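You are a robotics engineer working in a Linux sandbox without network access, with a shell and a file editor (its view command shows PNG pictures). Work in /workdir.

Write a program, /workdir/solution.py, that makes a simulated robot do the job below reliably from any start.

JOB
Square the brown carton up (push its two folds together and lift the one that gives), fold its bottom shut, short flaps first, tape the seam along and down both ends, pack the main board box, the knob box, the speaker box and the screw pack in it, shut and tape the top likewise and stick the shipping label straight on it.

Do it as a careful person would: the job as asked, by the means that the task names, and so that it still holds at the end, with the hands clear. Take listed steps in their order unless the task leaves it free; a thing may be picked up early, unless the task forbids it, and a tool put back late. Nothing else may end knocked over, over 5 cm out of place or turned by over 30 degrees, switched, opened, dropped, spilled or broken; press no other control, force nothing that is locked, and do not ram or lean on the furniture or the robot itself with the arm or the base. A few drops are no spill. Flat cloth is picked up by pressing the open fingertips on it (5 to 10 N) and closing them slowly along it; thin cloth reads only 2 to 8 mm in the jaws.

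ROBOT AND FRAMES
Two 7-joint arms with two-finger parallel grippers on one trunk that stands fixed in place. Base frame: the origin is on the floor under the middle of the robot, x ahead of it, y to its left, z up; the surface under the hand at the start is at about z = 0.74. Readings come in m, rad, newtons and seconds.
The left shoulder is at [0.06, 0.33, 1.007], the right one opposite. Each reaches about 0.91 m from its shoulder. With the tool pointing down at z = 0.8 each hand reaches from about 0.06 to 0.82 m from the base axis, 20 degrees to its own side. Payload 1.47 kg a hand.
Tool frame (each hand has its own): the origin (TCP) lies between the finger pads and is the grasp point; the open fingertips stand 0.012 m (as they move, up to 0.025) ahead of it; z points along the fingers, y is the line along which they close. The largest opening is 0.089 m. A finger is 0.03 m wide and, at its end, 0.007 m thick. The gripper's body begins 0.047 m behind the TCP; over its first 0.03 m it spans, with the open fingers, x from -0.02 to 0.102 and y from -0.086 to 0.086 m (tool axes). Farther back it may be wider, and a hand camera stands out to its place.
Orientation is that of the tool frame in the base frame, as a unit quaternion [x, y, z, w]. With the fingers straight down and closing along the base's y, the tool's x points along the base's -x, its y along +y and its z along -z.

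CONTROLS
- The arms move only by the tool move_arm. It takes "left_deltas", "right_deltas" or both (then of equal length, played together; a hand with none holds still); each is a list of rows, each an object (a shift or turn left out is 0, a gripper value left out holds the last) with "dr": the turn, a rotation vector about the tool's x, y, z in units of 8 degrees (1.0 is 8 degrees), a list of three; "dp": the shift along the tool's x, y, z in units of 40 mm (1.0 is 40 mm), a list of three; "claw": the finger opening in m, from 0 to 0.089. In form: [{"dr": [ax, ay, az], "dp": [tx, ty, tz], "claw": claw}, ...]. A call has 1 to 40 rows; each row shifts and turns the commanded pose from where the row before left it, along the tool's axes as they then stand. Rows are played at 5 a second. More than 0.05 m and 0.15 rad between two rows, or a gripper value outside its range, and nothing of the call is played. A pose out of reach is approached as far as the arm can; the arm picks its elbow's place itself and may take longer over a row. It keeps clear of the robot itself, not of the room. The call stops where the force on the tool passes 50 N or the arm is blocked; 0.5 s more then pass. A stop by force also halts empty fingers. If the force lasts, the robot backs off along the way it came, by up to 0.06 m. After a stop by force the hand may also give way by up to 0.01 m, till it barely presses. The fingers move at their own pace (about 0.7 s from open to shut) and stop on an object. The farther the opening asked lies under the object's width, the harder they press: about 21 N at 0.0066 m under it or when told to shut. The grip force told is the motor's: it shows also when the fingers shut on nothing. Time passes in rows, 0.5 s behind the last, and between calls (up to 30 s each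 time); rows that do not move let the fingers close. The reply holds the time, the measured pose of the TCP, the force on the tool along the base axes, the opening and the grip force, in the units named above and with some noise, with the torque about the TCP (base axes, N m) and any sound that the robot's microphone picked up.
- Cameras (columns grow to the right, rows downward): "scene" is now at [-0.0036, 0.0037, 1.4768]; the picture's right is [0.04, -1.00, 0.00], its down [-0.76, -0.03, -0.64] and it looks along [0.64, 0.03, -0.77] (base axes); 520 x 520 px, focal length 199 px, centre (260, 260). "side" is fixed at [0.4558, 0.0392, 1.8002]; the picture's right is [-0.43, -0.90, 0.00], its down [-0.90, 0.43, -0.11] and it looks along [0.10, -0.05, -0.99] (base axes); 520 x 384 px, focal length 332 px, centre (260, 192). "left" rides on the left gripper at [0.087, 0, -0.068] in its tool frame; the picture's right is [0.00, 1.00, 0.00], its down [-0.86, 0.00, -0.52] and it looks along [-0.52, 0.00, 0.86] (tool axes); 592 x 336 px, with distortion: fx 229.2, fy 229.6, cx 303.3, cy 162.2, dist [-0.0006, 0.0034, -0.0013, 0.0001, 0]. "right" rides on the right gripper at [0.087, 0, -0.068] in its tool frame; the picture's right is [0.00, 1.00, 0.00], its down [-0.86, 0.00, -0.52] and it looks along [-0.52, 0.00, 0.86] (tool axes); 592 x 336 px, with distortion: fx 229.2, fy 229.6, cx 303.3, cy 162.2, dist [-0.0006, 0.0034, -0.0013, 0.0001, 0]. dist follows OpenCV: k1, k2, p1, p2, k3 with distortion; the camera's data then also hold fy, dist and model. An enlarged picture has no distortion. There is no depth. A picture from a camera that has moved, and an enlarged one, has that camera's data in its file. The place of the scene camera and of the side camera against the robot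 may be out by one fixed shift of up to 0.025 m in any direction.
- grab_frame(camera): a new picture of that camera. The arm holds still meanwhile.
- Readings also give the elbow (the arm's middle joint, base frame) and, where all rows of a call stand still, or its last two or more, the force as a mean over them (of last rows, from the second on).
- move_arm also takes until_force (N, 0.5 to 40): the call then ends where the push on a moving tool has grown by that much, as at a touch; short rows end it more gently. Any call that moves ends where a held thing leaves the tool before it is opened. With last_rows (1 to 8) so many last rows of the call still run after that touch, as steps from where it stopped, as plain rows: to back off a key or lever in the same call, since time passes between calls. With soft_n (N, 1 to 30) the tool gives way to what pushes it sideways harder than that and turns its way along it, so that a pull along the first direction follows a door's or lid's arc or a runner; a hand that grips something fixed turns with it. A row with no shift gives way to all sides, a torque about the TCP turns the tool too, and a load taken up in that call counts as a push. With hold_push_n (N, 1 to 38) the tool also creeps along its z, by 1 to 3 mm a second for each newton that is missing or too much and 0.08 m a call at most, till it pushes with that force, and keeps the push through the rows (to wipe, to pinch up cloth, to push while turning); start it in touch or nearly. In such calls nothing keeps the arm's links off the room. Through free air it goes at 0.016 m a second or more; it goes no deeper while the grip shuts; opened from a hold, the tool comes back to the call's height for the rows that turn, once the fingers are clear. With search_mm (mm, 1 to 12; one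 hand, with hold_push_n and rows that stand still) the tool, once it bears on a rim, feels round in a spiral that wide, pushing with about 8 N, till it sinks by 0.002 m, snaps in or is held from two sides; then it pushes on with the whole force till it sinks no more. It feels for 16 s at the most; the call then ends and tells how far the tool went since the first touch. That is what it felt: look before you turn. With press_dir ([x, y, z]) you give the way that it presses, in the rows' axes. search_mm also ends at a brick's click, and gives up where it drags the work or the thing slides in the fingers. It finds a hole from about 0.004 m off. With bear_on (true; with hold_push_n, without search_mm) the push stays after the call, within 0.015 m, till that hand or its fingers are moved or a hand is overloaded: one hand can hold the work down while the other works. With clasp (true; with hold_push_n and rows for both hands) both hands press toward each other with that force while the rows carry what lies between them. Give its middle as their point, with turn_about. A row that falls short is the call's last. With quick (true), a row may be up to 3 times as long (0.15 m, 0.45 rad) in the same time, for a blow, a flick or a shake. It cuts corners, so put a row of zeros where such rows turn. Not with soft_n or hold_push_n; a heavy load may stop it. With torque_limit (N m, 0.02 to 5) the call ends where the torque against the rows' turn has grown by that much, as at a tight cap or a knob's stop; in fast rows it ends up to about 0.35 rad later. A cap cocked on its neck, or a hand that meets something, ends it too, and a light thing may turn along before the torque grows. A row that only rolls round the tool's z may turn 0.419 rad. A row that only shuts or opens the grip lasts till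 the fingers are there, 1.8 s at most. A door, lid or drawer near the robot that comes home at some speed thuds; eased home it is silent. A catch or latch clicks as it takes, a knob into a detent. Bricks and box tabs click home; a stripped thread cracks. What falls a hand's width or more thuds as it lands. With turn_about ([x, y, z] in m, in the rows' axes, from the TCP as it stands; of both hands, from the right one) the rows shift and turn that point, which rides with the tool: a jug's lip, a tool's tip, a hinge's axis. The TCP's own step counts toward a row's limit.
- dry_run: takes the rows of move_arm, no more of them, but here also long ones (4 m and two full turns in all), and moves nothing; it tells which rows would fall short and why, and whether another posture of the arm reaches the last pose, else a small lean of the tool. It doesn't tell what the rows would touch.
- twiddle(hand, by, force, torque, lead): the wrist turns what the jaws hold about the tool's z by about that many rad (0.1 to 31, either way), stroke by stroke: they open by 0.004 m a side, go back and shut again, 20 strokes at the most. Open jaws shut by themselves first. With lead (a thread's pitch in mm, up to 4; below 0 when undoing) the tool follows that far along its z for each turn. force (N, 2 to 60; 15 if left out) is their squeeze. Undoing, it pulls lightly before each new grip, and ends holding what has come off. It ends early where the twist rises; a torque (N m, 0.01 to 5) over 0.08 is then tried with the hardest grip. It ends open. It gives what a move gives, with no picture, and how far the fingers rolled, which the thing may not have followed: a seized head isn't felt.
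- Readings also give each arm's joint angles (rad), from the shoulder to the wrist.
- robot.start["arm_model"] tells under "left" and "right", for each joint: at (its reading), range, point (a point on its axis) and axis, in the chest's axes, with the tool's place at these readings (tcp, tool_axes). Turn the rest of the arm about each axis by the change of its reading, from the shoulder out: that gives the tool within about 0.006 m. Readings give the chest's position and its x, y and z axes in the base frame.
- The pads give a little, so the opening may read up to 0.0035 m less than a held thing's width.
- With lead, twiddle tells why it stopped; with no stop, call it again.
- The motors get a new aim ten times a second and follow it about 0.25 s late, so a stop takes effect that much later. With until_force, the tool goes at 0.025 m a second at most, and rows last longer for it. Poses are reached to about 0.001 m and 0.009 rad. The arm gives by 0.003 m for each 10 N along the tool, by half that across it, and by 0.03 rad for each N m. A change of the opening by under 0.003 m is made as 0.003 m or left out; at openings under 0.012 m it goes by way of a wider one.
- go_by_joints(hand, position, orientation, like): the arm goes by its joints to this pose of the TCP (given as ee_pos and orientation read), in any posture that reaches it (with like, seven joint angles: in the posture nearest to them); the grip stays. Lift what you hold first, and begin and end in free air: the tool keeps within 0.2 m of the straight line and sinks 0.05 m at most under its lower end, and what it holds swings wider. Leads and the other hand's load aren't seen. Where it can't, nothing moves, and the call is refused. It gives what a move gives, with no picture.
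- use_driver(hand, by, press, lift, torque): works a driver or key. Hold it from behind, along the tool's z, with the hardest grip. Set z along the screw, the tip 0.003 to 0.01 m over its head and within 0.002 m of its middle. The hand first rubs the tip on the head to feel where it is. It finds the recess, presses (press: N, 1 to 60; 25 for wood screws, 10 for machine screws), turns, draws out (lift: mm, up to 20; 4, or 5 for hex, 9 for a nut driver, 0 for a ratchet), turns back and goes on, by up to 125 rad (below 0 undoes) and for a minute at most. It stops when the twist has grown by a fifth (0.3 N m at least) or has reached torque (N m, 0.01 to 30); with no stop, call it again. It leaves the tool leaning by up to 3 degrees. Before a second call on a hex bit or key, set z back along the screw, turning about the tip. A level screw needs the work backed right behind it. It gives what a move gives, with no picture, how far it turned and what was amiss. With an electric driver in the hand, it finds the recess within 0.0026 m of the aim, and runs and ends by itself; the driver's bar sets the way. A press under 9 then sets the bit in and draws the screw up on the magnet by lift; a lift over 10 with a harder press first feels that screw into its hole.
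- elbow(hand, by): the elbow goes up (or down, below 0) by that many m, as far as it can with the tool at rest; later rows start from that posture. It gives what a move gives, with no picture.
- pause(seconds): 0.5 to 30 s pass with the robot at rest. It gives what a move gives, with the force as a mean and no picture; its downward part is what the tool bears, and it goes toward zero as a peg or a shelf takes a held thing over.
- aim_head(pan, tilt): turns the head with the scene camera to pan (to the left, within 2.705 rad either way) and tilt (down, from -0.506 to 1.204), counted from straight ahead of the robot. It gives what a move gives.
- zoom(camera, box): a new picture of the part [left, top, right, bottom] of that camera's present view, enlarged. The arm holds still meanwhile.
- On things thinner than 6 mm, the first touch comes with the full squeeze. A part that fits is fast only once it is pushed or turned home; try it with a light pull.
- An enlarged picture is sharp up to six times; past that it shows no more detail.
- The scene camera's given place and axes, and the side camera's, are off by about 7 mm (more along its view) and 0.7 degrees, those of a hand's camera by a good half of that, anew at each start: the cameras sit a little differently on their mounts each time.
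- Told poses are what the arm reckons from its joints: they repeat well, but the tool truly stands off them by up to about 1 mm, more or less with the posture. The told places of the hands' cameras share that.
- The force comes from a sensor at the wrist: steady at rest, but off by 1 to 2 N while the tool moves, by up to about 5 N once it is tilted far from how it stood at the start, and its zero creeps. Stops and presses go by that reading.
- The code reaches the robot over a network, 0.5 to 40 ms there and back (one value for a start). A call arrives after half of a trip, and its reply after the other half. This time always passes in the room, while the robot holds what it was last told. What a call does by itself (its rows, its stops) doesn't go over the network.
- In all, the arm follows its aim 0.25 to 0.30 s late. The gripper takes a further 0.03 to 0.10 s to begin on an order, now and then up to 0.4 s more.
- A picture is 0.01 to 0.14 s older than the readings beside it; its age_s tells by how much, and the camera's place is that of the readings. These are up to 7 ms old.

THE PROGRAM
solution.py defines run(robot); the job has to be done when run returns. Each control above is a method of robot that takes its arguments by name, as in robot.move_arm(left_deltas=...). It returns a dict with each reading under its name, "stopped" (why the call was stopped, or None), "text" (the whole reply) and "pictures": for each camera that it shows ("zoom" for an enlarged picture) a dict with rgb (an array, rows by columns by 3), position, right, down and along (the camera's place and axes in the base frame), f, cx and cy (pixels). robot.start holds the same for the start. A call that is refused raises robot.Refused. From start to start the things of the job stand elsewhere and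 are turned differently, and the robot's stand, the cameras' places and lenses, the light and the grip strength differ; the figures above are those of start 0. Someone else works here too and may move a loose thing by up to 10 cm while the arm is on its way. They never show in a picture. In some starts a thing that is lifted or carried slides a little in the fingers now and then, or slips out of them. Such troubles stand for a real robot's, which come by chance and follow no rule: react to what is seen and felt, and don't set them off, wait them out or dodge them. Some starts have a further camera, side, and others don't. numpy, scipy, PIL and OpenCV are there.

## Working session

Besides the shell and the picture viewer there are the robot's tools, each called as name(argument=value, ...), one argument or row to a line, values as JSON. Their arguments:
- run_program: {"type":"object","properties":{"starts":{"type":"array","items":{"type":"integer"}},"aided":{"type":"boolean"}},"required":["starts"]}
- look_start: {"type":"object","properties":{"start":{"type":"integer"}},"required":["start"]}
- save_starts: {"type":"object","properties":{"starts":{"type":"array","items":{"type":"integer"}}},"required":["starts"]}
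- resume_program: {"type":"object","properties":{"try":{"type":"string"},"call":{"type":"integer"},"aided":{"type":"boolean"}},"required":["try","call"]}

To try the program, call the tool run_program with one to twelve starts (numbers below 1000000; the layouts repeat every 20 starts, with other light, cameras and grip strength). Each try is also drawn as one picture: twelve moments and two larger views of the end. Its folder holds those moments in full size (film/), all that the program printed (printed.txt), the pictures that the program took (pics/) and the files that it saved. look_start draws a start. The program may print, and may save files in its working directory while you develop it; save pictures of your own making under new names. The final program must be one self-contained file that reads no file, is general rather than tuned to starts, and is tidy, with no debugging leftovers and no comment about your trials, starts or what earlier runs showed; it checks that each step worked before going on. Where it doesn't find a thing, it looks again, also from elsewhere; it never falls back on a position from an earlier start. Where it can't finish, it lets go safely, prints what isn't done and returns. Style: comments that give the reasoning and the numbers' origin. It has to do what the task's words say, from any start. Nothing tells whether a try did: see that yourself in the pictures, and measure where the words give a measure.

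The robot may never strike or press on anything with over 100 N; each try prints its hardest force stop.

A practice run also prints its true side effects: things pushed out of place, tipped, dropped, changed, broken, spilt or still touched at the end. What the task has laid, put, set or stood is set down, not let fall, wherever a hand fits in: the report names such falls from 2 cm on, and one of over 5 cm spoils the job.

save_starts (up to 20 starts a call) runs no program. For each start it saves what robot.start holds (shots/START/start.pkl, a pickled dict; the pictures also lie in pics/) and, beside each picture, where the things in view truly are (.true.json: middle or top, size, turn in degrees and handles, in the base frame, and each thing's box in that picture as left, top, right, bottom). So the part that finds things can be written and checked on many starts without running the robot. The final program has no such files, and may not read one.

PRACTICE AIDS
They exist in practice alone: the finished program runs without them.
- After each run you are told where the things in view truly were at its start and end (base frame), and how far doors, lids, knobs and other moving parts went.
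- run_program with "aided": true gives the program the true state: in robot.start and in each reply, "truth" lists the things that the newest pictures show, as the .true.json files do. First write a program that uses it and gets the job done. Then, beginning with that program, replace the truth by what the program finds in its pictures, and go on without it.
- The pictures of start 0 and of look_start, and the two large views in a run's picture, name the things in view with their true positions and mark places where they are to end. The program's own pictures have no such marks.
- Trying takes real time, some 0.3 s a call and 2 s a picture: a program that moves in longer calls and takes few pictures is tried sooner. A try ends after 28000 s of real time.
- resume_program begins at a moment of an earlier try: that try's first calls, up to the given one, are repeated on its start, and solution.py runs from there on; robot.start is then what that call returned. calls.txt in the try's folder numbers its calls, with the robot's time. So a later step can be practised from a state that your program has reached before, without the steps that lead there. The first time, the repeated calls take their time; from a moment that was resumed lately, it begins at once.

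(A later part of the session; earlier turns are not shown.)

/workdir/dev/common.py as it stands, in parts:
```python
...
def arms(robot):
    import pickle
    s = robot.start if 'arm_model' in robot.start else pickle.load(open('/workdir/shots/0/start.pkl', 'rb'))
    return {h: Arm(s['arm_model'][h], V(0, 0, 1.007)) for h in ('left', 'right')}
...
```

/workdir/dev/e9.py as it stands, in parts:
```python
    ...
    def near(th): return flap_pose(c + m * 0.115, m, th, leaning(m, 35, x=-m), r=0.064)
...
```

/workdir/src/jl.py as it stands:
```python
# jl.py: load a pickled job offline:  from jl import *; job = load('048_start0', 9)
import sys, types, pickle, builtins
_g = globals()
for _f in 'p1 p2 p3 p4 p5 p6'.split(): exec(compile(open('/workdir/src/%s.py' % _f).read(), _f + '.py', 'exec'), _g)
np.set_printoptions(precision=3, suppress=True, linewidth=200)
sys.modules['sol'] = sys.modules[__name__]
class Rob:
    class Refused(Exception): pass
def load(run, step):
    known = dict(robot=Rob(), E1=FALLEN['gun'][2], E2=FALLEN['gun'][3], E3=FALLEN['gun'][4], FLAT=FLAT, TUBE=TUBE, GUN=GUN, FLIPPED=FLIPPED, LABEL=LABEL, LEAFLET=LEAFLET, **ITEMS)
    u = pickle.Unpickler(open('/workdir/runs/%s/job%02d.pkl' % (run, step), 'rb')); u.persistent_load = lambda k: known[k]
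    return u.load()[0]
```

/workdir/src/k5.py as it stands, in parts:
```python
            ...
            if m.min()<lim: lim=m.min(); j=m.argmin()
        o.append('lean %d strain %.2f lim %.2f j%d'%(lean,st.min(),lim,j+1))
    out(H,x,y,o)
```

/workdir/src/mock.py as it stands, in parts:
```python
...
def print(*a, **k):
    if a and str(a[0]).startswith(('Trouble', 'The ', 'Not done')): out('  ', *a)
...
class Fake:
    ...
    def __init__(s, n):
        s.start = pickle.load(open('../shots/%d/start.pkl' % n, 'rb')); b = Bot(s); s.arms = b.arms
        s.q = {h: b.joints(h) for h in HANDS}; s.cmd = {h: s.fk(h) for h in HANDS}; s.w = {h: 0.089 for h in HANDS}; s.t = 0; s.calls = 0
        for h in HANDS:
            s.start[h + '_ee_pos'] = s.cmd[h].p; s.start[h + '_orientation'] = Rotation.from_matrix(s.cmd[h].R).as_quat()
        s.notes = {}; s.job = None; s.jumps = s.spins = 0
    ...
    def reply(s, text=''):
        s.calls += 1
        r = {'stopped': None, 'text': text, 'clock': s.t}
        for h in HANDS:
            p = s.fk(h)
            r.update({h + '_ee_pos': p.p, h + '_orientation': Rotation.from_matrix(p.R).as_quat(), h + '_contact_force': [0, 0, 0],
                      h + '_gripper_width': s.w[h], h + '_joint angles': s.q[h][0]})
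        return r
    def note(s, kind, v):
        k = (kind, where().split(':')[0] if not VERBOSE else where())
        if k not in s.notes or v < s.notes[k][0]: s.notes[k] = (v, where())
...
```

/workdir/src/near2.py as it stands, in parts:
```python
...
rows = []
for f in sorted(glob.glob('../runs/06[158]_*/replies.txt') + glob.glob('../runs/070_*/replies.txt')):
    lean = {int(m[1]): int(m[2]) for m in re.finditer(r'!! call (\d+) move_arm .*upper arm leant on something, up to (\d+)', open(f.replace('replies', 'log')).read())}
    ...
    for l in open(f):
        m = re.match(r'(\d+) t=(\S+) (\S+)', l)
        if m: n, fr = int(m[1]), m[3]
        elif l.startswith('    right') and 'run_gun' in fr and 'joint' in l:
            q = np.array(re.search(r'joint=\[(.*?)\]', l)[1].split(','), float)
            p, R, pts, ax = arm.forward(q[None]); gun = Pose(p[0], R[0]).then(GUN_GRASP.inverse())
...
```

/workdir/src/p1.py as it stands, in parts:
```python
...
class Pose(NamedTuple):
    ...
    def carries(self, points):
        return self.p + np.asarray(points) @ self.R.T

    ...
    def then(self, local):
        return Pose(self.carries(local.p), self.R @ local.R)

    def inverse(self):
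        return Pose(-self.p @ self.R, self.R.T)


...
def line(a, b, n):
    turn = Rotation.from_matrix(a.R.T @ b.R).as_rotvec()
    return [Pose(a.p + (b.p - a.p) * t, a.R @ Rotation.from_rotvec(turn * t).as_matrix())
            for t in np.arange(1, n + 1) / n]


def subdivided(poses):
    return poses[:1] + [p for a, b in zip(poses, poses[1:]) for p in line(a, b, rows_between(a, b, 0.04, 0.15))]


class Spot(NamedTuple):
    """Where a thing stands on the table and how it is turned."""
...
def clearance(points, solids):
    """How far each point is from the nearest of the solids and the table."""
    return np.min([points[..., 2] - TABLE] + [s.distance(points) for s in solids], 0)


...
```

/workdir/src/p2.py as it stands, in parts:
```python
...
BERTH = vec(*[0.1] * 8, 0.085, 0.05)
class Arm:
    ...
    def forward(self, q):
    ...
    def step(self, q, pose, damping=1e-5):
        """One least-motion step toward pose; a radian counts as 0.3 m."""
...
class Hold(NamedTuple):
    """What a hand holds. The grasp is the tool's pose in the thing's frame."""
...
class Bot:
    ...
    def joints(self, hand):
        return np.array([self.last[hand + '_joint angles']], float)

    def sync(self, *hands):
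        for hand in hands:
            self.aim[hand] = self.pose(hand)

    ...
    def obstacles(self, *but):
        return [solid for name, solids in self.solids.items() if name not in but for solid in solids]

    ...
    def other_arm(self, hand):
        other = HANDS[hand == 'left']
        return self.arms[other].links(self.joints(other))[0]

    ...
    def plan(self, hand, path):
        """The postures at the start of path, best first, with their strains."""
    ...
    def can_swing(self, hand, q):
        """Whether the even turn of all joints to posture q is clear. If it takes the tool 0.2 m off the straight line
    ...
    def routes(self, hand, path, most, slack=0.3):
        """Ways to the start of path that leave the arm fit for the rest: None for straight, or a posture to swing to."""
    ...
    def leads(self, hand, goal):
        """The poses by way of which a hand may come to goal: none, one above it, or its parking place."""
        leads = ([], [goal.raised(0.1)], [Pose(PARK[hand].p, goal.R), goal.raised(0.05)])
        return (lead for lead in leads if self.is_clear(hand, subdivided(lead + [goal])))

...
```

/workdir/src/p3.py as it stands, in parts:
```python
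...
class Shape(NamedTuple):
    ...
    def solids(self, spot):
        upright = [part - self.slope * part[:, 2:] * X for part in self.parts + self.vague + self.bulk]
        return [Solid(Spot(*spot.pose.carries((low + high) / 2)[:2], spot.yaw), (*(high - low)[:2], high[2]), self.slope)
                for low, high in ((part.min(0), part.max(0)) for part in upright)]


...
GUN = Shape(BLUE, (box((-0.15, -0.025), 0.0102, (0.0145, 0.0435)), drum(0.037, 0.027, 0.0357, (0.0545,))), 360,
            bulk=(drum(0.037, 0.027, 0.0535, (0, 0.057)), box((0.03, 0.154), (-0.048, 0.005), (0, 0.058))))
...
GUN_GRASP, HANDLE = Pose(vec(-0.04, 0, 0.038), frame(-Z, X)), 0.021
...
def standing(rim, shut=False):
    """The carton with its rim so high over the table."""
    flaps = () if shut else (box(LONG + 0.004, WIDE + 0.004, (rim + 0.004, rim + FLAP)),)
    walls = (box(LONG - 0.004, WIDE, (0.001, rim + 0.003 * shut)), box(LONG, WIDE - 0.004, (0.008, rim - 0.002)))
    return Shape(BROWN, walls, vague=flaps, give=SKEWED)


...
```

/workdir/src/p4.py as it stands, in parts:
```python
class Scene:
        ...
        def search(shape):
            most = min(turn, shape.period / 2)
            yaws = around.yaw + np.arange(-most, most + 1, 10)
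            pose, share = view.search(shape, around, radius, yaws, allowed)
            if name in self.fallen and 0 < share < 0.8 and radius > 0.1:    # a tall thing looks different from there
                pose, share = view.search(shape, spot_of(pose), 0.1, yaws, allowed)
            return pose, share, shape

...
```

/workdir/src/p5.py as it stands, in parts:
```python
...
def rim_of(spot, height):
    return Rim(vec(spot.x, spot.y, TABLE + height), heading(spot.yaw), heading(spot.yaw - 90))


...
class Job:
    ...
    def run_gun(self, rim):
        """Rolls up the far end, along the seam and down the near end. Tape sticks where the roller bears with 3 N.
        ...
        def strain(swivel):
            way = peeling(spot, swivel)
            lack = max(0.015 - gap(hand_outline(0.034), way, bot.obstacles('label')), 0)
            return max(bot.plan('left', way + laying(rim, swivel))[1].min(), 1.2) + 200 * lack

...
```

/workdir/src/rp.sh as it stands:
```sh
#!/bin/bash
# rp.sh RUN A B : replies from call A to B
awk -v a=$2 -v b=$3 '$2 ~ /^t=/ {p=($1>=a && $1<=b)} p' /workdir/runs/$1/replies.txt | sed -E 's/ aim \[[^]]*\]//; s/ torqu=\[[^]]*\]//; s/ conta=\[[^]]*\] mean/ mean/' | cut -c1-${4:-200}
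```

```bash
cd /workdir/src; cat > near3.py <<'EOF'
import pickle, numpy as np, cv2
np.set_printoptions(precision=3, suppress=True, linewidth=200)
rows = pickle.load(open('/tmp/near.pkl', 'rb'))
im = np.full((700, 1400, 3), 255, np.uint8)
for k, j in ((0, 2), (1, 1)):
    for g in np.arange(-0.1, 0.21, 0.02):
        cv2.line(im, (k * 700, int(350 - g * 3000)), (k * 700 + 690, int(350 - g * 3000)), (220, 220, 220)); cv2.putText(im, '%.2f' % g, (k * 700, int(350 - g * 3000)), 0, .4, (0, 0, 0))
    for g in np.arange(0, 0.21, 0.02):
        cv2.line(im, (k * 700 + int(g * 3300), 0), (k * 700 + int(g * 3300), 700), (220, 220, 220)); cv2.putText(im, '%.2f' % g, (k * 700 + int(g * 3300), 690), 0, .4, (0, 0, 0))
    for r in sorted(rows, key=lambda r: r[5]):
        cv2.circle(im, (k * 700 + int(r[4][0] * 3300), int(350 - r[4][j] * 3000)), 4 if r[5] else 2, (0, 0, 255) if r[5] else (200, 100, 0), -1)
cv2.imwrite('/tmp/m.png', im)
best = {}
for r in rows:
    key = (r[0], r[1] > 380)
    d = np.linalg.norm(r[4])
    if key not in best or d < best[key][0]: best[key] = (d, r)
for key in sorted(best, key=lambda k: best[k][0])[:40]: d, r = best[key]; print('%.3f' % d, int(r[0].split('start')[1].strip('/')) % 20, *r[:6])
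EOF
python3 near3.py
```

```text
0.146 13 065_start53 536 [-0.319 -0.312 -0.44   2.965  0.838  1.794 -0.559] [ 0.135 -0.205  1.023] [0.142 0.005 0.035] 0
0.146 12 068_start72 488 [-0.454 -0.291 -0.298  2.937  0.852  1.838 -0.543] [ 0.141 -0.21   1.029] [0.143 0.016 0.026] 11
0.148 11 065_start51 594 [-0.703 -0.295 -0.044  2.962  0.878  1.88  -0.604] [ 0.135 -0.204  1.025] [ 0.145  0.024 -0.018] 17
0.149 5 068_start65 470 [-0.607 -0.288 -0.145  2.96   0.874  1.852 -0.586] [ 0.139 -0.204  1.024] [ 0.148  0.018 -0.002] 20
0.150 13 070_start93 493 [-0.452 -0.182 -0.243  2.92   0.885  1.798 -0.646] [ 0.144 -0.206  1.009] [ 0.148 -0.002  0.022] 0
0.150 5 070_start85 488 [-0.56  -0.199 -0.143  2.923  0.888  1.82  -0.63 ] [ 0.145 -0.207  1.013] [0.149 0.005 0.008] 0
0.151 12 070_start92 586 [-0.068 -0.236 -0.661  2.937  0.855  1.731 -0.585] [ 0.146 -0.206  1.011] [ 0.129 -0.014  0.076] 0
0.152 9 065_start49 454 [-0.396 -0.283 -0.332  2.957  0.88   1.808 -0.59 ] [ 0.14  -0.202  1.021] [0.149 0.007 0.028] 0
0.152 15 070_start95 552 [-0.337 -0.195 -0.367  2.927  0.887  1.78  -0.623] [ 0.147 -0.205  1.01 ] [ 0.146 -0.004  0.041] 0
0.153 9 070_start89 471 [-0.34  -0.103 -0.34   2.906  0.904  1.768 -0.691] [ 0.15  -0.206  0.998] [ 0.147 -0.014  0.042] 0
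0.154 10 068_start70 513 [-0.586 -0.269 -0.059  2.95   0.909  1.854 -0.611] [ 0.134 -0.196  1.021] [ 0.153  0.017 -0.008] 8
0.155 11 061_start31 485 [-0.494 -0.328 -0.25   2.985  0.89   1.822 -0.567] [ 0.139 -0.197  1.024] [0.154 0.015 0.012] 0
0.155 9 061_start9/ 456 [-0.375 -0.323 -0.365  2.978  0.885  1.799 -0.557] [ 0.14  -0.198  1.025] [0.152 0.009 0.031] 0
0.157 8 068_start68 452 [-0.552 -0.276 -0.087  2.946  0.923  1.854 -0.604] [ 0.137 -0.195  1.024] [0.155 0.018 0.   ] 0
0.157 12 068_start72 192 [-0.248 -0.433 -0.497  2.936  0.862  1.822 -0.405] [ 0.146 -0.208  1.055] [0.139 0.021 0.069] 0
0.157 13 065_start53 276 [-0.117 -0.517 -0.656  2.971  0.824  1.758 -0.335] [ 0.142 -0.205  1.056] [0.134 0.01  0.082] 0
0.157 18 065_start58 539 [-0.414 -0.288 -0.22   2.955  0.913  1.819 -0.581] [ 0.136 -0.193  1.023] [0.156 0.011 0.019] 0
0.158 15 070_start95 282 [-0.188 -0.471 -0.565  2.937  0.848  1.798 -0.358] [ 0.148 -0.209  1.058] [0.135 0.017 0.08 ] 0
0.158 12 070_start92 282 [-0.62  -0.386 -0.115  2.916  0.911  1.939 -0.476] [ 0.148 -0.209  1.057] [0.15  0.046 0.02 ] 0
0.158 5 068_start65 212 [-0.353 -0.456 -0.408  2.951  0.874  1.854 -0.401] [ 0.144 -0.206  1.058] [0.146 0.03  0.055] 0
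0.158 15 068_start75 207 [-0.119 -0.414 -0.593  2.911  0.864  1.796 -0.393] [ 0.152 -0.21   1.056] [0.13  0.014 0.09 ] 0
0.159 5 061_start25 471 [-0.421 -0.333 -0.307  2.991  0.902  1.798 -0.559] [ 0.14  -0.194  1.023] [0.157 0.01  0.022] 0
0.161 5 070_start85 218 [-0.335 -0.443 -0.412  2.946  0.885  1.85  -0.396] [ 0.147 -0.205  1.059] [0.146 0.03  0.06 ] 0
0.161 13 070_start93 226 [-0.279 -0.45  -0.457  2.95   0.88   1.827 -0.393] [ 0.146 -0.204  1.057] [0.145 0.024 0.065] 0
0.161 9 065_start49 194 [-0.246 -0.435 -0.48   2.934  0.881  1.82  -0.396] [ 0.149 -0.206  1.057] [0.142 0.021 0.072] 0
0.161 11 061_start31 225 [-0.347 -0.445 -0.405  2.957  0.89   1.841 -0.415] [ 0.147 -0.203  1.055] [0.149 0.027 0.055] 0
0.162 9 070_start89 200 [-0.194 -0.436 -0.531  2.936  0.881  1.801 -0.393] [ 0.151 -0.205  1.056] [0.14  0.017 0.08 ] 0
0.163 11 065_start51 225 [-0.719 -0.375  0.016  2.908  0.944  1.962 -0.494] [ 0.152 -0.205  1.056] [0.155 0.051 0.006] 0
0.163 18 068_start78 529 [-0.438 -0.3   -0.19   2.976  0.939  1.812 -0.585] [ 0.137 -0.187  1.021] [0.162 0.011 0.013] 0
0.163 7 068_start67 568 [ 0.592 -1.274 -1.632  2.997  0.124  1.15   0.248] [ 0.165 -0.205  1.022] [ 0.045 -0.145  0.06 ] 0
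0.164 19 070_start99 500 [-0.592 -0.18   0.016  2.922  0.963  1.815 -0.649] [ 0.146 -0.191  1.01 ] [ 0.163  0.005 -0.006] 0
0.164 17 065_start57 485 [-0.511 -0.291 -0.11   2.967  0.953  1.836 -0.593] [ 0.139 -0.187  1.024] [0.163 0.017 0.004] 0
0.164 10 070_start90 486 [-0.443 -0.178 -0.14   2.92   0.956  1.798 -0.632] [ 0.148 -0.192  1.012] [0.162 0.001 0.02 ] 0
0.164 5 061_start25 211 [-0.314 -0.436 -0.419  2.953  0.906  1.827 -0.414] [ 0.151 -0.201  1.055] [0.15  0.024 0.062] 0
0.164 3 065_start43 471 [-0.449 -0.283 -0.166  2.965  0.953  1.819 -0.595] [ 0.14  -0.187  1.022] [0.163 0.012 0.014] 0
0.165 1 065_start41 504 [-0.604 -0.204  0.033  2.882  0.969  1.85  -0.616] [ 0.155 -0.196  1.022] [0.164 0.014 0.005] 0
0.165 2 070_start82 485 [-0.328 -0.176 -0.248  2.913  0.955  1.778 -0.625] [ 0.15  -0.192  1.011] [ 0.16  -0.003  0.041] 0
0.165 6 065_start46 539 [-0.391 -0.304 -0.229  2.979  0.948  1.798 -0.586] [ 0.138 -0.185  1.021] [0.164 0.008 0.02 ] 0
0.166 16 065_start56 499 [-0.443 -0.286 -0.159  2.969  0.96   1.817 -0.597] [ 0.139 -0.185  1.022] [0.165 0.012 0.013] 0
0.167 16 070_start96 498 [-0.438 -0.173 -0.136  2.923  0.969  1.782 -0.648] [ 0.149 -0.189  1.007] [ 0.165 -0.003  0.021] 0
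```

View /tmp/m.png

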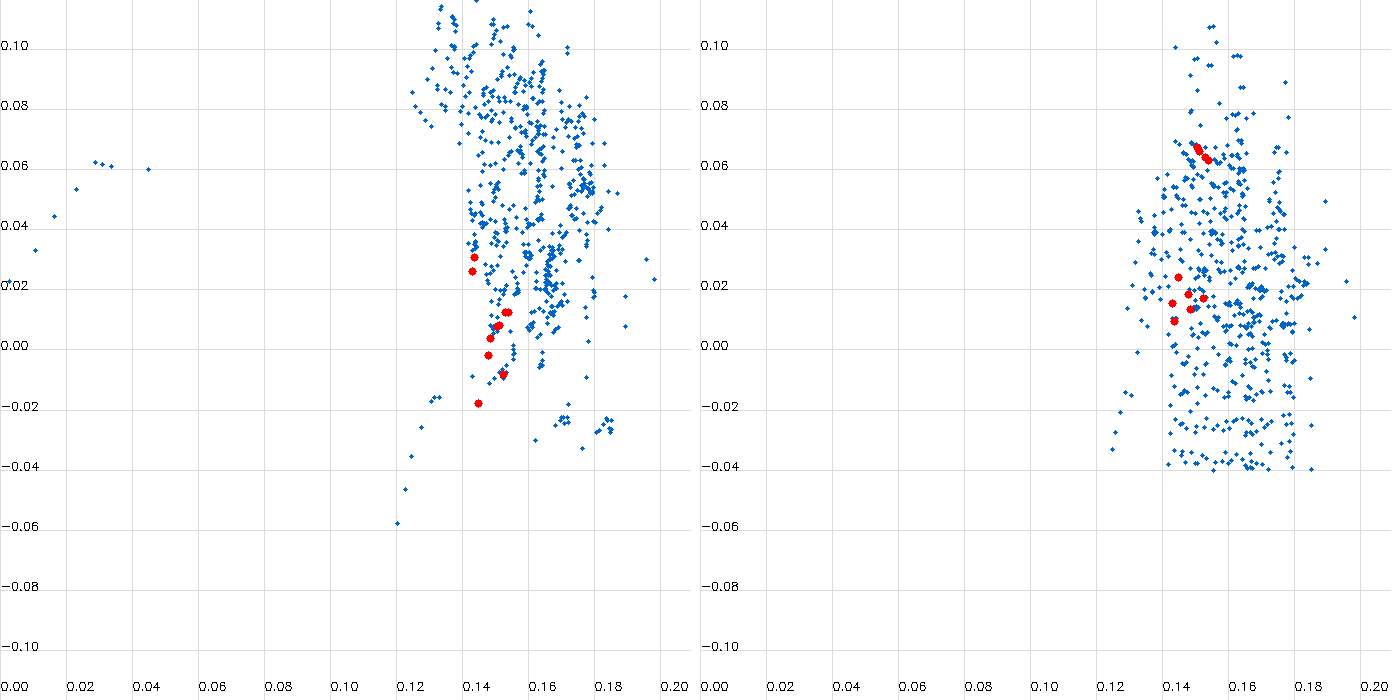

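```bash
cd /workdir/src; cat > near4.py <<'EOF'
exec(open('jl.py').read())
import glob, re, pickle
job = load('068_start65', 19); arm = job.bot.arms['right']
for f in sorted(glob.glob('../runs/068_*/replies.txt') + glob.glob('../runs/070_*/replies.txt')):
    n = fr = None; runs = []; 
    for l in open(f):
        m = re.match(r'(\d+) t=(\S+) (\S+)', l)
        if m: prev, n, fr = fr, int(m[1]), m[3]
        elif l.startswith('    right') and 'joint' in l and 'run_gun' in fr:
            q = np.array(re.search(r'joint=\[(.*?)\]', l)[1].split(','), float)
            if 'reach' in fr and 'run_gun' not in prev or not runs: runs.append([])
            runs[-1].append((n, fr, q))
    for r in runs:
        far = [c for c in r if 'bear' in c[1]]
        if not far: continue
        qs = np.array([c[2] for c in r]); p, R, pts, ax = arm.forward(qs)
        end = np.array([Pose(a, b).then(GUN_GRASP.inverse()).carries((-0.15, 0, 0.029)) for a, b in zip(p, R)])
        d = np.linalg.norm(end - (pts[:, 1] + 0.09 * ax[:, 1] + 0.04 * ax[:, 2]), axis=1); k = d.argmin()
        # model from first far-wall posture
        i0 = r.index(far[0]) if False else [c[0] for c in r].index(far[0][0]); q = qs[i0:i0 + 1]
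        for pose in subdivided(list(map(Pose, p[i0:k + 1], R[i0:k + 1]))):
            for _ in range(3): q, _, _ = arm.step(q, pose)
        print(f[8:19], int(f[8:19].split('start')[1].strip('/')) % 20, r[0][0], 'far', far[0][2][:3].round(2), 'near', qs[k][:4].round(2), 'model', q[0, :4].round(2), 'd %.3f' % d[k])
EOF
python3 near4.py
```

```text
068_start60 0 172 far [-0.2   0.73  0.06] near [-0.38 -0.29 -0.14  2.84] model [-0.39 -0.29 -0.12  2.84] d 0.114
068_start60 0 452 far [-0.21  0.86  0.08] near [-0.45 -0.18 -0.09  2.86] model [-0.45 -0.18 -0.09  2.86] d 0.094
068_start62 2 183 far [-0.07  0.62 -0.13] near [-0.51  0.85 -0.32  1.53] model [-0.07  0.62 -0.13  1.52] d 0.325
068_start64 4 157 far [-0.04  0.71 -0.18] near [-0.13 -0.35 -0.39  2.88] model [-0.13 -0.35 -0.39  2.88] d 0.132
068_start64 4 425 far [-0.12  0.85 -0.06] near [-0.28 -0.22 -0.25  2.9 ] model [-0.28 -0.22 -0.25  2.9 ] d 0.111
068_start65 5 174 far [-0.17  0.58 -0.11] near [-0.35 -0.46 -0.41  2.95] model [-0.35 -0.46 -0.41  2.95] d 0.079
068_start65 5 441 far [-0.33  0.74  0.12] near [-0.61 -0.29 -0.14  2.96] model [-0.63 -0.29 -0.12  2.96] d 0.062
068_start67 7 172 far [-0.34  0.67  0.14] near [-0.56 -0.31 -0.1   2.86] model [-0.58 -0.31 -0.09  2.86] d 0.087
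068_start67 7 539 far [ 2.16 -1.34 -1.88] near [ 0.59 -1.27 -1.63  3.  ] model [ 0.59 -1.27 -1.63  3.  ] d 0.200
068_start68 8 158 far [-0.2   0.6   0.04] near [-0.4  -0.42 -0.22  2.95] model [-0.4  -0.41 -0.22  2.95] d 0.085
068_start68 8 422 far [-0.28  0.76  0.16] near [-0.55 -0.28 -0.09  2.95] model [-0.58 -0.28 -0.06  2.95] d 0.069
068_start70 10 173 far [-0.12  0.6  -0.07] near [-0.3  -0.44 -0.34  2.95] model [-0.3  -0.44 -0.33  2.95] d 0.091
068_start70 10 481 far [-0.3   0.76  0.18] near [-0.59 -0.27 -0.06  2.95] model [-0.62 -0.27 -0.03  2.95] d 0.067
068_start72 12 158 far [-0.07  0.61 -0.23] near [-0.25 -0.43 -0.5   2.94] model [-0.23 -0.44 -0.52  2.94] d 0.087
068_start72 12 459 far [-0.22  0.74 -0.04] near [-0.45 -0.29 -0.3   2.94] model [-0.46 -0.29 -0.29  2.94] d 0.064
068_start73 13 182 far [-0.12  0.6  -0.17] near [-0.29 -0.48 -0.43  2.96] model [-0.28 -0.48 -0.44  2.96] d 0.097
068_start74 14 172 far [-0.2   0.74  0.07] near [-0.39 -0.27 -0.14  2.83] model [-0.41 -0.27 -0.12  2.83] d 0.109
068_start74 14 508 far [-0.19  0.85  0.06] near [-0.42 -0.21 -0.11  2.88] model [-0.41 -0.21 -0.11  2.88] d 0.100
068_start75 15 171 far [ 0.03  0.65 -0.36] near [-0.12 -0.41 -0.59  2.91] model [-0.06 -0.43 -0.65  2.91] d 0.102
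068_start78 18 172 far [-0.11  0.61 -0.08] near [-0.27 -0.44 -0.33  2.96] model [-0.27 -0.44 -0.33  2.95] d 0.099
068_start78 18 500 far [-0.2   0.75  0.04] near [-0.44 -0.3  -0.19  2.98] model [-0.44 -0.3  -0.19  2.98] d 0.079
070_start81 1 158 far [-0.24  0.72  0.12] near [-0.43 -0.29 -0.11  2.84] model [-0.46 -0.29 -0.08  2.84] d 0.106
070_start81 1 428 far [-0.26  0.85  0.15] near [-0.5  -0.17 -0.02  2.84] model [-0.51 -0.17 -0.    2.84] d 0.102
070_start82 2 171 far [-0.06  0.62 -0.14] near [-0.18 -0.42 -0.43  2.93] model [-0.2  -0.41 -0.41  2.93] d 0.103
070_start82 2 443 far [-0.16  0.77  0.  ] near [-0.34 -0.27 -0.24  2.92] model [-0.37 -0.27 -0.22  2.92] d 0.091
070_start83 3 174 far [-0.09  0.6  -0.1 ] near [-0.25 -0.48 -0.38  2.96] model [-0.24 -0.48 -0.39  2.96] d 0.096
070_start83 3 483 far [-0.21  0.75  0.06] near [-0.43 -0.29 -0.16  2.94] model [-0.44 -0.29 -0.15  2.94] d 0.088
070_start85 5 175 far [-0.16  0.58 -0.11] near [-0.34 -0.44 -0.41  2.95] model [-0.33 -0.44 -0.41  2.95] d 0.083
070_start85 5 447 far [-0.32  0.74  0.12] near [-0.58 -0.3  -0.14  2.93] model [-0.6  -0.29 -0.12  2.93] d 0.064
070_start89 9 158 far [-0.08  0.61 -0.22] near [-0.19 -0.44 -0.53  2.94] model [-0.2  -0.43 -0.52  2.94] d 0.097
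070_start89 9 430 far [-0.19  0.75 -0.07] near [-0.37 -0.28 -0.34  2.92] model [-0.39 -0.28 -0.32  2.92] d 0.082
070_start90 10 175 far [-0.12  0.6  -0.06] near [-0.28 -0.43 -0.34  2.95] model [-0.29 -0.43 -0.34  2.95] d 0.092
070_start90 10 447 far [-0.22  0.76  0.08] near [-0.46 -0.28 -0.14  2.92] model [-0.46 -0.28 -0.13  2.92] d 0.083
070_start91 11 208 far [-0.97  0.88  1.06] near [-1.62  0.98  1.09  1.66] model [-0.97  0.88  1.06  1.62] d 0.254
070_start91 11 283 far [-1.12  1.24  1.43] near [-1.72  1.56  1.36  1.64] model [-1.12  1.24  1.43  1.67] d 0.252
070_start91 11 354 far [-1.07  1.    1.24] near [-1.66  1.27  1.14  1.7 ] model [-1.07  1.    1.24  1.67] d 0.245
070_start91 11 429 far [-0.99  0.86  1.07] near [-1.65  0.94  1.1   1.72] model [-0.99  0.86  1.07  1.66] d 0.244
070_start91 11 504 far [-1.    0.88  1.1 ] near [-1.68  0.98  1.15  1.72] model [-1.    0.88  1.1   1.66] d 0.244
070_start92 12 157 far [-0.5   0.62  0.36] near [-0.77 -0.46  0.02  2.92] model [-0.8  -0.46  0.05  2.92] d 0.067
070_start92 12 239 far [-0.4   0.61  0.21] near [-0.62 -0.39 -0.12  2.92] model [-0.65 -0.38 -0.08  2.91] d 0.064
070_start92 12 548 far [ 0.01  0.77 -0.35] near [-0.07 -0.25 -0.66  2.94] model [-0.07 -0.25 -0.66  2.94] d 0.101
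070_start93 13 184 far [-0.11  0.59 -0.17] near [-0.28 -0.45 -0.46  2.95] model [-0.26 -0.45 -0.47  2.95] d 0.087
070_start93 13 456 far [-0.25  0.63  0.  ] near [-0.46 -0.27 -0.23  2.92] model [-0.47 -0.27 -0.23  2.92] d 0.075
070_start95 15 239 far [-0.06  0.61 -0.26] near [-0.19 -0.47 -0.56  2.94] model [-0.19 -0.47 -0.57  2.94] d 0.095
070_start95 15 513 far [-0.15  0.69 -0.13] near [-0.34 -0.2  -0.37  2.93] model [-0.32 -0.2  -0.39  2.93] d 0.083
070_start96 16 189 far [-0.16  0.62 -0.  ] near [-0.32 -0.43 -0.28  2.94] model [-0.34 -0.43 -0.26  2.94] d 0.095
070_start96 16 461 far [-0.22  0.76  0.08] near [-0.44 -0.26 -0.13  2.92] model [-0.45 -0.26 -0.12  2.92] d 0.089
070_start99 19 174 far [-0.24  0.61  0.09] near [-0.43 -0.42 -0.19  2.94] model [-0.44 -0.42 -0.18  2.94] d 0.086
070_start99 19 462 far [-0.34  0.77  0.24] near [-0.6  -0.26  0.02  2.92] model [-0.64 -0.26  0.06  2.92] d 0.079
```

```bash
cd /workdir/src; ./rp.sh 070_start91 188 208 230 | cut -c1-200; sed -n 94,110p ../runs/070_start91/log.txt | cut -c1-200
```

```text
188 t=390.4 run/fold_last_flap/leave/move {} 
    left ee_po=[0.497, -0.1308, 1.0575] conta=[-0.7, 0.1, -0.3] gripp=0.0 joint=[0.361, 0.34, 0.428, 1.496, 0.201, 1.045, 2.253] g=18.3
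    right ee_po=[0.4978, -0.2682, 1.0738] conta=[-0.7, 0.0, -0.2] gripp=0.0 joint=[-1.794, 0.496, 1.972, 1.951, -0.021, 1.304, 1.772] g=18.3
189 t=393.8 park/reach/transit/move {} 
    right ee_po=[0.3598, -0.4813, 1.0994] conta=[-0.3, -0.1, -0.5] gripp=0.0 joint=[-2.016, 1.096, 2.337, 2.03, -0.752, 1.93, 0.361] g=18.9
192 t=396.5 approach/reach/transit/move {} 
    left ee_po=[0.4974, -0.1306, 1.1573] conta=[-1.0, 0.8, -0.5] gripp=0.0 joint=[0.407, 0.394, 0.415, 1.134, 0.154, 1.342, 2.342] g=18.6
193 t=402.1 tape/pin_and_roll/approach/reach/transit {'hand': 'left'} 
    left ee_po=[0.4181, -0.2047, 1.0523] conta=[0.0, 0.3, -0.6] gripp=0.0 joint=[0.621, 0.625, 0.723, 1.087, -0.599, 1.492, -1.881] g=19.2
195 t=404.0 run/tape/pin_and_roll/grip {} 
    left ee_po=[0.4189, -0.2046, 1.0525] mean =[-0.36, 0.07, -0.57] gripp=0.07 joint=[0.621, 0.628, 0.721, 1.084, -0.599, 1.494, -1.881] g=0.0
196 t=406.5 run/tape/pin_and_roll/move {} 
    left ee_po=[0.4194, -0.2059, 0.9574] conta=[-1.1, -0.2, 6.3] gripp=0.0716 joint=[0.555, 0.641, 0.705, 1.347, -0.62, 1.246, -1.798] g=1.7
197 t=408.7 run/tape/pin_and_roll/press {'hold_push_n': 14, 'bear_on': True} 
    left ee_po=[0.4194, -0.2068, 0.9482] mean =[-1.18, 0.2, 9.16] gripp=0.0724 joint=[0.553, 0.646, 0.7, 1.367, -0.628, 1.22, -1.787] g=5.0
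199 t=412.1 take/reach/transit/move {} 
    right ee_po=[0.5849, -0.6032, 0.9085] conta=[-0.4, -0.4, -0.5] gripp=0.0 joint=[-1.388, 1.216, 1.606, 1.513, -1.218, 1.62, -0.119] g=18.8
200 t=413.9 tape/pin_and_roll/take/grip {} 
    right ee_po=[0.5845, -0.6036, 0.9085] mean =[-0.87, 0.02, -0.79] gripp=0.0887 joint=[-1.389, 1.215, 1.604, 1.515, -1.216, 1.62, -0.12] g=0.1
201 t=415.4 tape/pin_and_roll/take/move {} 
    right ee_po=[0.5837, -0.6026, 0.8285] conta=[-0.4, 0.1, -1.0] gripp=0.0887 joint=[-1.408, 1.307, 1.503, 1.6, -1.309, 1.496, -0.086] g=0.1
202 t=416.4 take/look/look/view_of/view {'seconds': 0.5} 
    left ee_po=[0.4195, -0.2071, 0.948] mean =[-1.08, 0.31, 13.54] gripp=0.0727 joint=[0.552, 0.646, 0.7, 1.37, -0.628, 1.216, -1.787] g=6.0
    right ee_po=[0.5839, -0.6025, 0.8283] mean =[-0.52, 0.12, -1.04] gripp=0.0887 joint=[-1.408, 1.309, 1.503, 1.6, -1.309, 1.496, -0.086] g=0.0
204 t=417.9 pin_and_roll/take/lift/move {} 
    right ee_po=[0.5852, -0.5987, 0.8228] mean =[-0.58, 0.08, -0.96] gripp=0.0324 joint=[-1.398, 1.311, 1.492, 1.6, -1.311, 1.491, -0.079] g=0.0
205 t=420.8 take/lift/touch {'until_force': 6} 
    right ee_po=[0.5857, -0.5989, 0.7774] conta=[-1.0, -0.3, -0.9] gripp=0.0324 joint=[-1.391, 1.368, 1.431, 1.613, -1.372, 1.429, -0.068] g=0.0
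206 t=422.1 pin_and_roll/take/lift/grip {} 
    right ee_po=[0.5855, -0.5987, 0.7773] mean =[-1.25, 0.1, -0.61] gripp=0.022 joint=[-1.391, 1.37, 1.433, 1.613, -1.372, 1.429, -0.07] g=22.7
207 t=424.2 pin_and_roll/take/lift/move {} 
    right ee_po=[0.5858, -0.599, 0.878] conta=[-0.2, 0.1, -4.9] gripp=0.022 joint=[-1.386, 1.244, 1.562, 1.548, -1.244, 1.58, -0.101] g=23.0
208 t=429.3 tape/pin_and_roll/run_gun/reach/transit {'hand': 'right'} 
    right ee_po=[0.4653, -0.4841, 1.014] conta=[-0.6, -0.2, -3.0] gripp=0.022 joint=[-1.616, 0.976, 1.093, 1.656, 0.517, 1.803, 0.12] g=23.0
#8 tape the bottom: call 188 t=390 cpu=87
  look 190 gun scene [ 0.623 -0.592 15.077] 0.97  
  look 191 carton scene [  0.498  -0.204 180.5  ] 0.93 err -1.4 -2.4 -0.5 ([0.501, -0.294, 0.879], 1.0, 90) bbf=52.8 btf=1.1 bw=90.5 fbf=51.9 lbf=87.9 ltf=-0.0 lw=89.5 rbf=88.0 rtf=-0.0
   joints 193 left [ 0.6  0.6  0.7  1.1 -0.6  1.5 -1.9] t=402
seam -0.004424144492640392
  look 198 carton scene [  0.497  -0.205 180.248] 0.76 err -1.8 -1.7 -0.8 ([0.501, -0.295, 0.879], 1.0, 90) bbf=90.3 btf=0.4 bw=90.4 fbf=90.3 ftf=1.6 lbf=90.0 ltf=-0.0 lw=89.6
  look 203 gun right [ 0.624 -0.588 14.968] 0.87 err -2.1 -0.1 -0.0 
    held 207 gun [ 2.  16.7 29.3] tilt 0 0 yaw -0
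    held 208 gun [ 0.5 17.8 27.1] tilt 90 90 yaw -0
   joints 208 right [-1.6  1.   1.1  1.7  0.5  1.8  0.1] t=429
    held 209 gun [ 1.5 18.4 26.8] tilt 89 90 yaw -0
    held 210 gun [-0.3 17.  26.3] tilt 90 90 yaw -1
    held 211 gun [-0.2 16.9 26.2] tilt 90 90 yaw -1
    held 212 gun [-0.2 16.9 26.2] tilt 90 90 yaw -1
in hand 0.0007 -0.0008 1.0 0.0007
    held 213 gun [-1.4 17.5 26.2] tilt 90 90 yaw -1
    held 214 gun [-0.4 16.6 26.1] tilt 90 90 yaw -1
```

```bash
cd /workdir/src; cat > r91.py <<'EOF'
exec(open('jl.py').read())
import sys
job = load('070_start91', 8); bot, scene = job.bot, job.scene
def setq(hand, q, w):
    p, R, _, _ = bot.arms[hand].forward(np.array([q], float))
    bot.last = dict(bot.last); bot.last[hand + '_joint angles'] = list(q); bot.last[hand + '_ee_pos'] = p[0]; bot.last[hand + '_orientation'] = Rotation.from_matrix(R[0]).as_quat(); bot.last[hand + '_gripper_width'] = w; bot.sync(hand)
setq('left', [0.552, 0.646, 0.7, 1.37, -0.628, 1.216, -1.787], 0.072); setq('right', [-1.386, 1.244, 1.562, 1.548, -1.244, 1.58, -0.101], 0.022)
scene.note('carton', standing(job.height, True), Spot(0.497, -0.205, 180.25)); del bot.solids['gun']
bot.held['right'] = Hold('gun', GUN_GRASP, HANDLE, GUN.corners)
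class Got(Exception): pass
def reach(hand, *path):
    path = list(path); arm = bot.arms[hand]
    starts, strains = bot.plan(hand, path)
    seen = set()
    for q, s in zip(starts, strains):
        key = tuple(q[:3] // 0.2)
        if key in seen or s > 6: continue
        seen.add(key); qq = q[None]; lo = 9; 
        for pose in subdivided(path[:-4]):
            for _ in range(3): qq, _, _ = arm.step(qq, pose)
        print(q.round(2), 'strain %.2f' % s, 'end', qq[0, :4].round(2), 'swing', bot.can_swing(hand, q))
    for lead in bot.leads(hand, path[0]):
        print('lead', len(lead), [None if q is None else q.round(2) for q in bot.routes(hand, lead + path, max(strains[0] + .5, 2))], bot.strain(hand, bot.joints(hand), subdivided([bot.pose(hand)] + lead + path)))
    raise Got
bot.reach = reach
try: job.run_gun(rim_of(scene.spots['carton'], job.height))
except Got: pass
EOF
python3 r91.py
```

```text
[-0.73  0.82 -0.13  1.55  0.95  2.17 -0.46] strain 2.74 end [-0.43 -0.4  -0.31  2.93] swing False
[-0.68  0.83 -0.21  1.55  0.98  2.2  -0.48] strain 2.74 end [-0.35 -0.42 -0.4   2.94] swing False
[-0.59  0.85 -0.32  1.54  1.03  2.25 -0.51] strain 2.74 end [-0.23 -0.44 -0.52  2.94] swing False
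[-0.81  0.81 -0.02  1.56  0.91  2.12 -0.43] strain 2.75 end [-0.54 -0.39 -0.2   2.93] swing False
[-0.51  0.87 -0.44  1.53  1.08  2.31 -0.54] strain 2.74 end [-0.11 -0.48 -0.65  2.95] swing False
[-0.84  0.81  0.02  1.56  0.89  2.11 -0.42] strain 2.76 end [-0.58 -0.38 -0.16  2.93] swing False
[-0.4   0.93 -0.6   1.52  1.15  2.39 -0.59] strain 2.74 end [ 0.05 -0.56 -0.82  2.96] swing False
[-0.38  0.94 -0.64  1.52  1.17  2.41 -0.6 ] strain 2.74 end [ 0.09 -0.58 -0.86  2.97] swing False
[-0.29  1.01 -0.78  1.5   1.24  2.5  -0.64] strain 2.74 end [ 0.2  -0.68 -0.99  2.98] swing False
[-1.6   1.21  1.07  1.64  0.3   1.7   0.08] strain 2.82 end [-2.76  1.    1.87  3.01] swing False
[-0.99  0.82  0.21  1.57  0.81  2.03 -0.35] strain 2.78 end [-0.78 -0.38  0.04  2.92] swing False
[-0.28  1.01 -0.8   1.5   1.25  2.51 -0.64] strain 2.74 end [ 0.21 -0.69 -1.    2.98] swing False
[-1.01  0.83  0.24  1.58  0.8   2.02 -0.35] strain 2.78 end [-0.8  -0.38  0.07  2.92] swing False
[-1.6   1.22  1.08  1.64  0.29  1.7   0.09] strain 2.82 end [-2.76  1.02  1.86  3.02] swing False
[-0.19  1.11 -0.97  1.49  1.35  2.62 -0.68] strain 2.76 end [ 0.29 -0.81 -1.12  2.99] swing False
[-1.16  0.86  0.43  1.59  0.72  1.94 -0.28] strain 2.81 end [-1.   -0.39  0.27  2.91] swing False
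[-0.17  1.15 -1.02  1.49  1.38  2.66 -0.69] strain 2.76 end [ 0.31 -0.84 -1.15  3.  ] swing False
[-1.22  0.88  0.52  1.6   0.67  1.91 -0.24] strain 2.83 end [-1.09 -0.4   0.37  2.91] swing False
[-1.68  1.38  1.22  1.65  0.14  1.66  0.22] strain 2.92 end [-2.72  1.22  1.72  3.03] swing False
[-1.7   1.44  1.28  1.65  0.09  1.66  0.27] strain 2.95 end [-2.71  1.3   1.67  3.04] swing False
[ 1.61 -1.12 -2.17  1.63  0.39  1.74  0.  ] strain 2.77 end [ 0.33 -0.87 -1.18  3.  ] swing False
[ 1.59 -1.14 -2.15  1.63  0.37  1.73  0.02] strain 2.78 end [ 0.35 -0.91 -1.21  3.  ] swing False
[ 1.55 -1.2  -2.08  1.64  0.31  1.71  0.07] strain 2.81 end [ 0.38 -0.99 -1.27  3.01] swing False
[ 1.5  -1.29 -1.99  1.64  0.23  1.68  0.15] strain 2.87 end [ 0.41 -1.11 -1.35  3.02] swing False
[ 1.42 -1.5  -1.82  1.65  0.03  1.65  0.33] strain 2.99 end [ 0.44 -1.37 -1.52  3.04] swing False
[ 1.41 -1.56 -1.77  1.65 -0.03  1.65  0.37] strain 3.02 end [ 0.44 -1.43 -1.57  3.04] swing False
[ 1.4  -1.61 -1.74  1.65 -0.07  1.65  0.41] strain 3.05 end [ 0.44 -1.48 -1.6   3.04] swing False
[-1.32  0.93  0.65  1.61  0.6   1.86 -0.18] strain 3.21 end [-1.23 -0.42  0.51  2.9 ] swing False
[-1.53  1.11  0.96  1.63  0.4   1.74 -0.01] strain 3.26 end [-2.82  0.86  1.98  3.  ] swing False
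[-0.13  1.23 -1.13  1.48  1.47  2.75 -0.71] strain 3.23 end [ 0.35 -0.92 -1.21  3.  ] swing False
[ 1.62 -1.1  -2.2   1.63  0.41  1.75 -0.02] strain 3.30 end [ 0.32 -0.85 -1.15  3.  ] swing False
[-1.75  1.7   1.47  1.65 -0.15  1.66  0.48] strain 3.55 end [-2.71  1.58  1.47  3.04] swing False
[ 1.39 -1.71 -1.67  1.65 -0.16  1.67  0.49] strain 3.69 end [ 0.43 -1.59 -1.68  3.04] swing False
[-0.07  1.35 -1.29  1.48  1.61  2.87 -0.72] strain 3.85 end [ 1.72  0.47 -2.45  2.89] swing False
[-0.05  1.47 -1.41  1.49  1.76  2.99 -0.69] strain 4.33 end [ 1.64  0.5  -2.37  2.89] swing False
[ 1.38 -1.83 -1.59  1.64 -0.26  1.69  0.58] strain 5.55 end [ 0.41 -1.71 -1.76  3.03] swing False
lead 0 [] [4.41]
lead 1 [array([-1.65,  1.03,  1.16,  1.66,  0.46,  1.78,  0.17]), array([-1.63,  1.  ,  1.13,  1.66,  0.49,  1.79,  0.15]), array([-1.68,  1.11,  1.24,  1.67,  0.4 ,  1.74,  0.23]), array([-1.74,  1.31,  1.4 ,  1.68,  0.23,  1.68,  0.38]), array([-1.76,  1.46,  1.51,  1.69,  0.1 ,  1.66,  0.5 ]), array([-1.76,  1.56,  1.58,  1.69,  0.01,  1.65,  0.58]), array([-1.6 ,  0.95,  1.07,  1.65,  0.53,  1.82,  0.11])] [4.212]
lead 2 [array([-2.11,  0.95,  1.48,  1.92,  0.48,  1.86,  0.29]), array([-2.12,  1.03,  1.52,  1.93,  0.44,  1.83,  0.35]), array([-2.12,  1.23,  1.62,  1.94,  0.32,  1.76,  0.5 ]), array([-2.1 ,  1.44,  1.71,  1.95,  0.19,  1.71,  0.66])] [3.463]
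```

```bash
cd /workdir/src; cat > r91b.py <<'EOF'
src = open('r91.py').read().split('def reach')[0]; exec(src)
def terms(arm, q, path, solids, other):
    for pose in path:
        for _ in range(3): q, error, JJt = arm.step(q, pose)
        links = arm.links(q); self = arm
        agility = np.sqrt(np.maximum(np.linalg.eigvalsh(JJt)[:, 0], 0))
        sh = ((10, 0.35 - np.minimum(q - self.low, self.high - q).min(1)), (40, 0.06 - agility), (300, error - 0.002), (30, 0.2 - np.linalg.norm(links[..., :2], axis=2).min(1)), (30, 0.98 - links[:, 2:5, 2].min(1)), (60, (BERTH - clearance(links[:, :-2], solids)).max(1)), (30, 0.2 - np.linalg.norm(links[:, :, None] - other, axis=3).min((1, 2))), (1.5, 1.3 - links[:, 3, 2]), (2, 0.33 - links[:, 3, 1] * self.side))
        t = np.array([w * max(l[0], 0) for w, l in sh])
        if t.sum() > 1: print(pose.p, t.round(2), t.sum().round(2))
def reach(hand, *path):
    terms(bot.arms[hand], np.array([[-0.68, 0.83, -0.21, 1.55, 0.98, 2.2, -0.48]]), subdivided(list(path)), bot.obstacles(), bot.other_arm(hand)); raise Got
bot.reach = reach
try: job.run_gun(rim_of(scene.spots['carton'], job.height))
except Got: pass
print(bot.arms['left'].axes, bot.arms['left'].at)
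EOF
python3 r91b.py
```

```text
[ 0.501 -0.214  1.113] [0.   0.   0.   0.   0.   0.   1.3  0.01 0.  ] 1.31
[ 0.464 -0.214  1.109] [0.   0.   0.   0.   0.   0.   2.01 0.   0.  ] 2.01
[ 0.428 -0.214  1.106] [0.   0.   0.   0.   0.   0.   2.52 0.   0.  ] 2.52
[ 0.392 -0.214  1.102] [0.   0.   0.   0.   0.   0.   2.74 0.   0.  ] 2.74
[ 0.356 -0.215  1.098] [0.   0.   0.   0.   0.   0.   2.6  0.   0.01] 2.6
[ 0.32  -0.215  1.095] [0.   0.   0.   0.   0.   0.   2.14 0.01 0.03] 2.18
[ 0.283 -0.215  1.091] [0.   0.   0.   0.   0.   0.   1.46 0.03 0.06] 1.54
[ 0.247 -0.215  1.087] [0.47 0.   0.   0.   0.   0.   0.64 0.06 0.09] 1.26
[ 0.243 -0.215  1.062] [0.84 0.   0.   0.   0.   0.   0.47 0.05 0.08] 1.43
[ 0.239 -0.215  1.036] [1.14 0.   0.   0.   0.   0.   0.2  0.03 0.06] 1.44
[ 0.239 -0.215  1.014] [1.25 0.   0.   0.   0.   0.   0.14 0.02 0.04] 1.44
[ 0.239 -0.215  0.991] [1.29 0.   0.   0.   0.   0.   0.   0.01 0.01] 1.31
[ 0.244 -0.215  1.001] [1.16 0.   0.   0.   0.   0.   0.18 0.01 0.02] 1.37
[ 0.249 -0.215  1.011] [1.01 0.   0.   0.   0.   0.   0.35 0.01 0.03] 1.41
[ 0.253 -0.215  1.021] [0.85 0.   0.   0.   0.   0.   0.51 0.02 0.04] 1.41
[ 0.258 -0.215  1.032] [0.68 0.   0.   0.   0.   0.   0.65 0.02 0.05] 1.39
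[ 0.263 -0.215  1.042] [0.5  0.   0.   0.   0.   0.   0.78 0.02 0.05] 1.34
[ 0.267 -0.215  1.052] [0.3  0.   0.   0.   0.   0.   0.96 0.02 0.06] 1.34
[ 0.284 -0.215  1.085] [0.   0.   0.   0.   0.   0.   1.47 0.02 0.06] 1.56
[ 0.301 -0.215  1.118] [0.   0.   0.   0.   0.   0.   1.74 0.02 0.06] 1.83
[ 0.317 -0.215  1.152] [0.   0.   0.   0.   0.   0.   1.73 0.02 0.06] 1.81
[ 0.338 -0.248  1.15 ] [0.   0.   0.   0.   0.   0.   1.17 0.01 0.03] 1.2
[[ 0.     0.    -1.   ]
 [ 0.729  0.685  0.   ]
 [ 0.16  -0.17  -0.972]
 [ 0.633  0.773 -0.031]
 [-0.762  0.63   0.146]
 [ 0.638  0.77   0.005]
 [-0.003 -0.004  1.   ]] [ 0.817 -0.236 -0.134  1.952 -0.036  1.424 -2.456]
```

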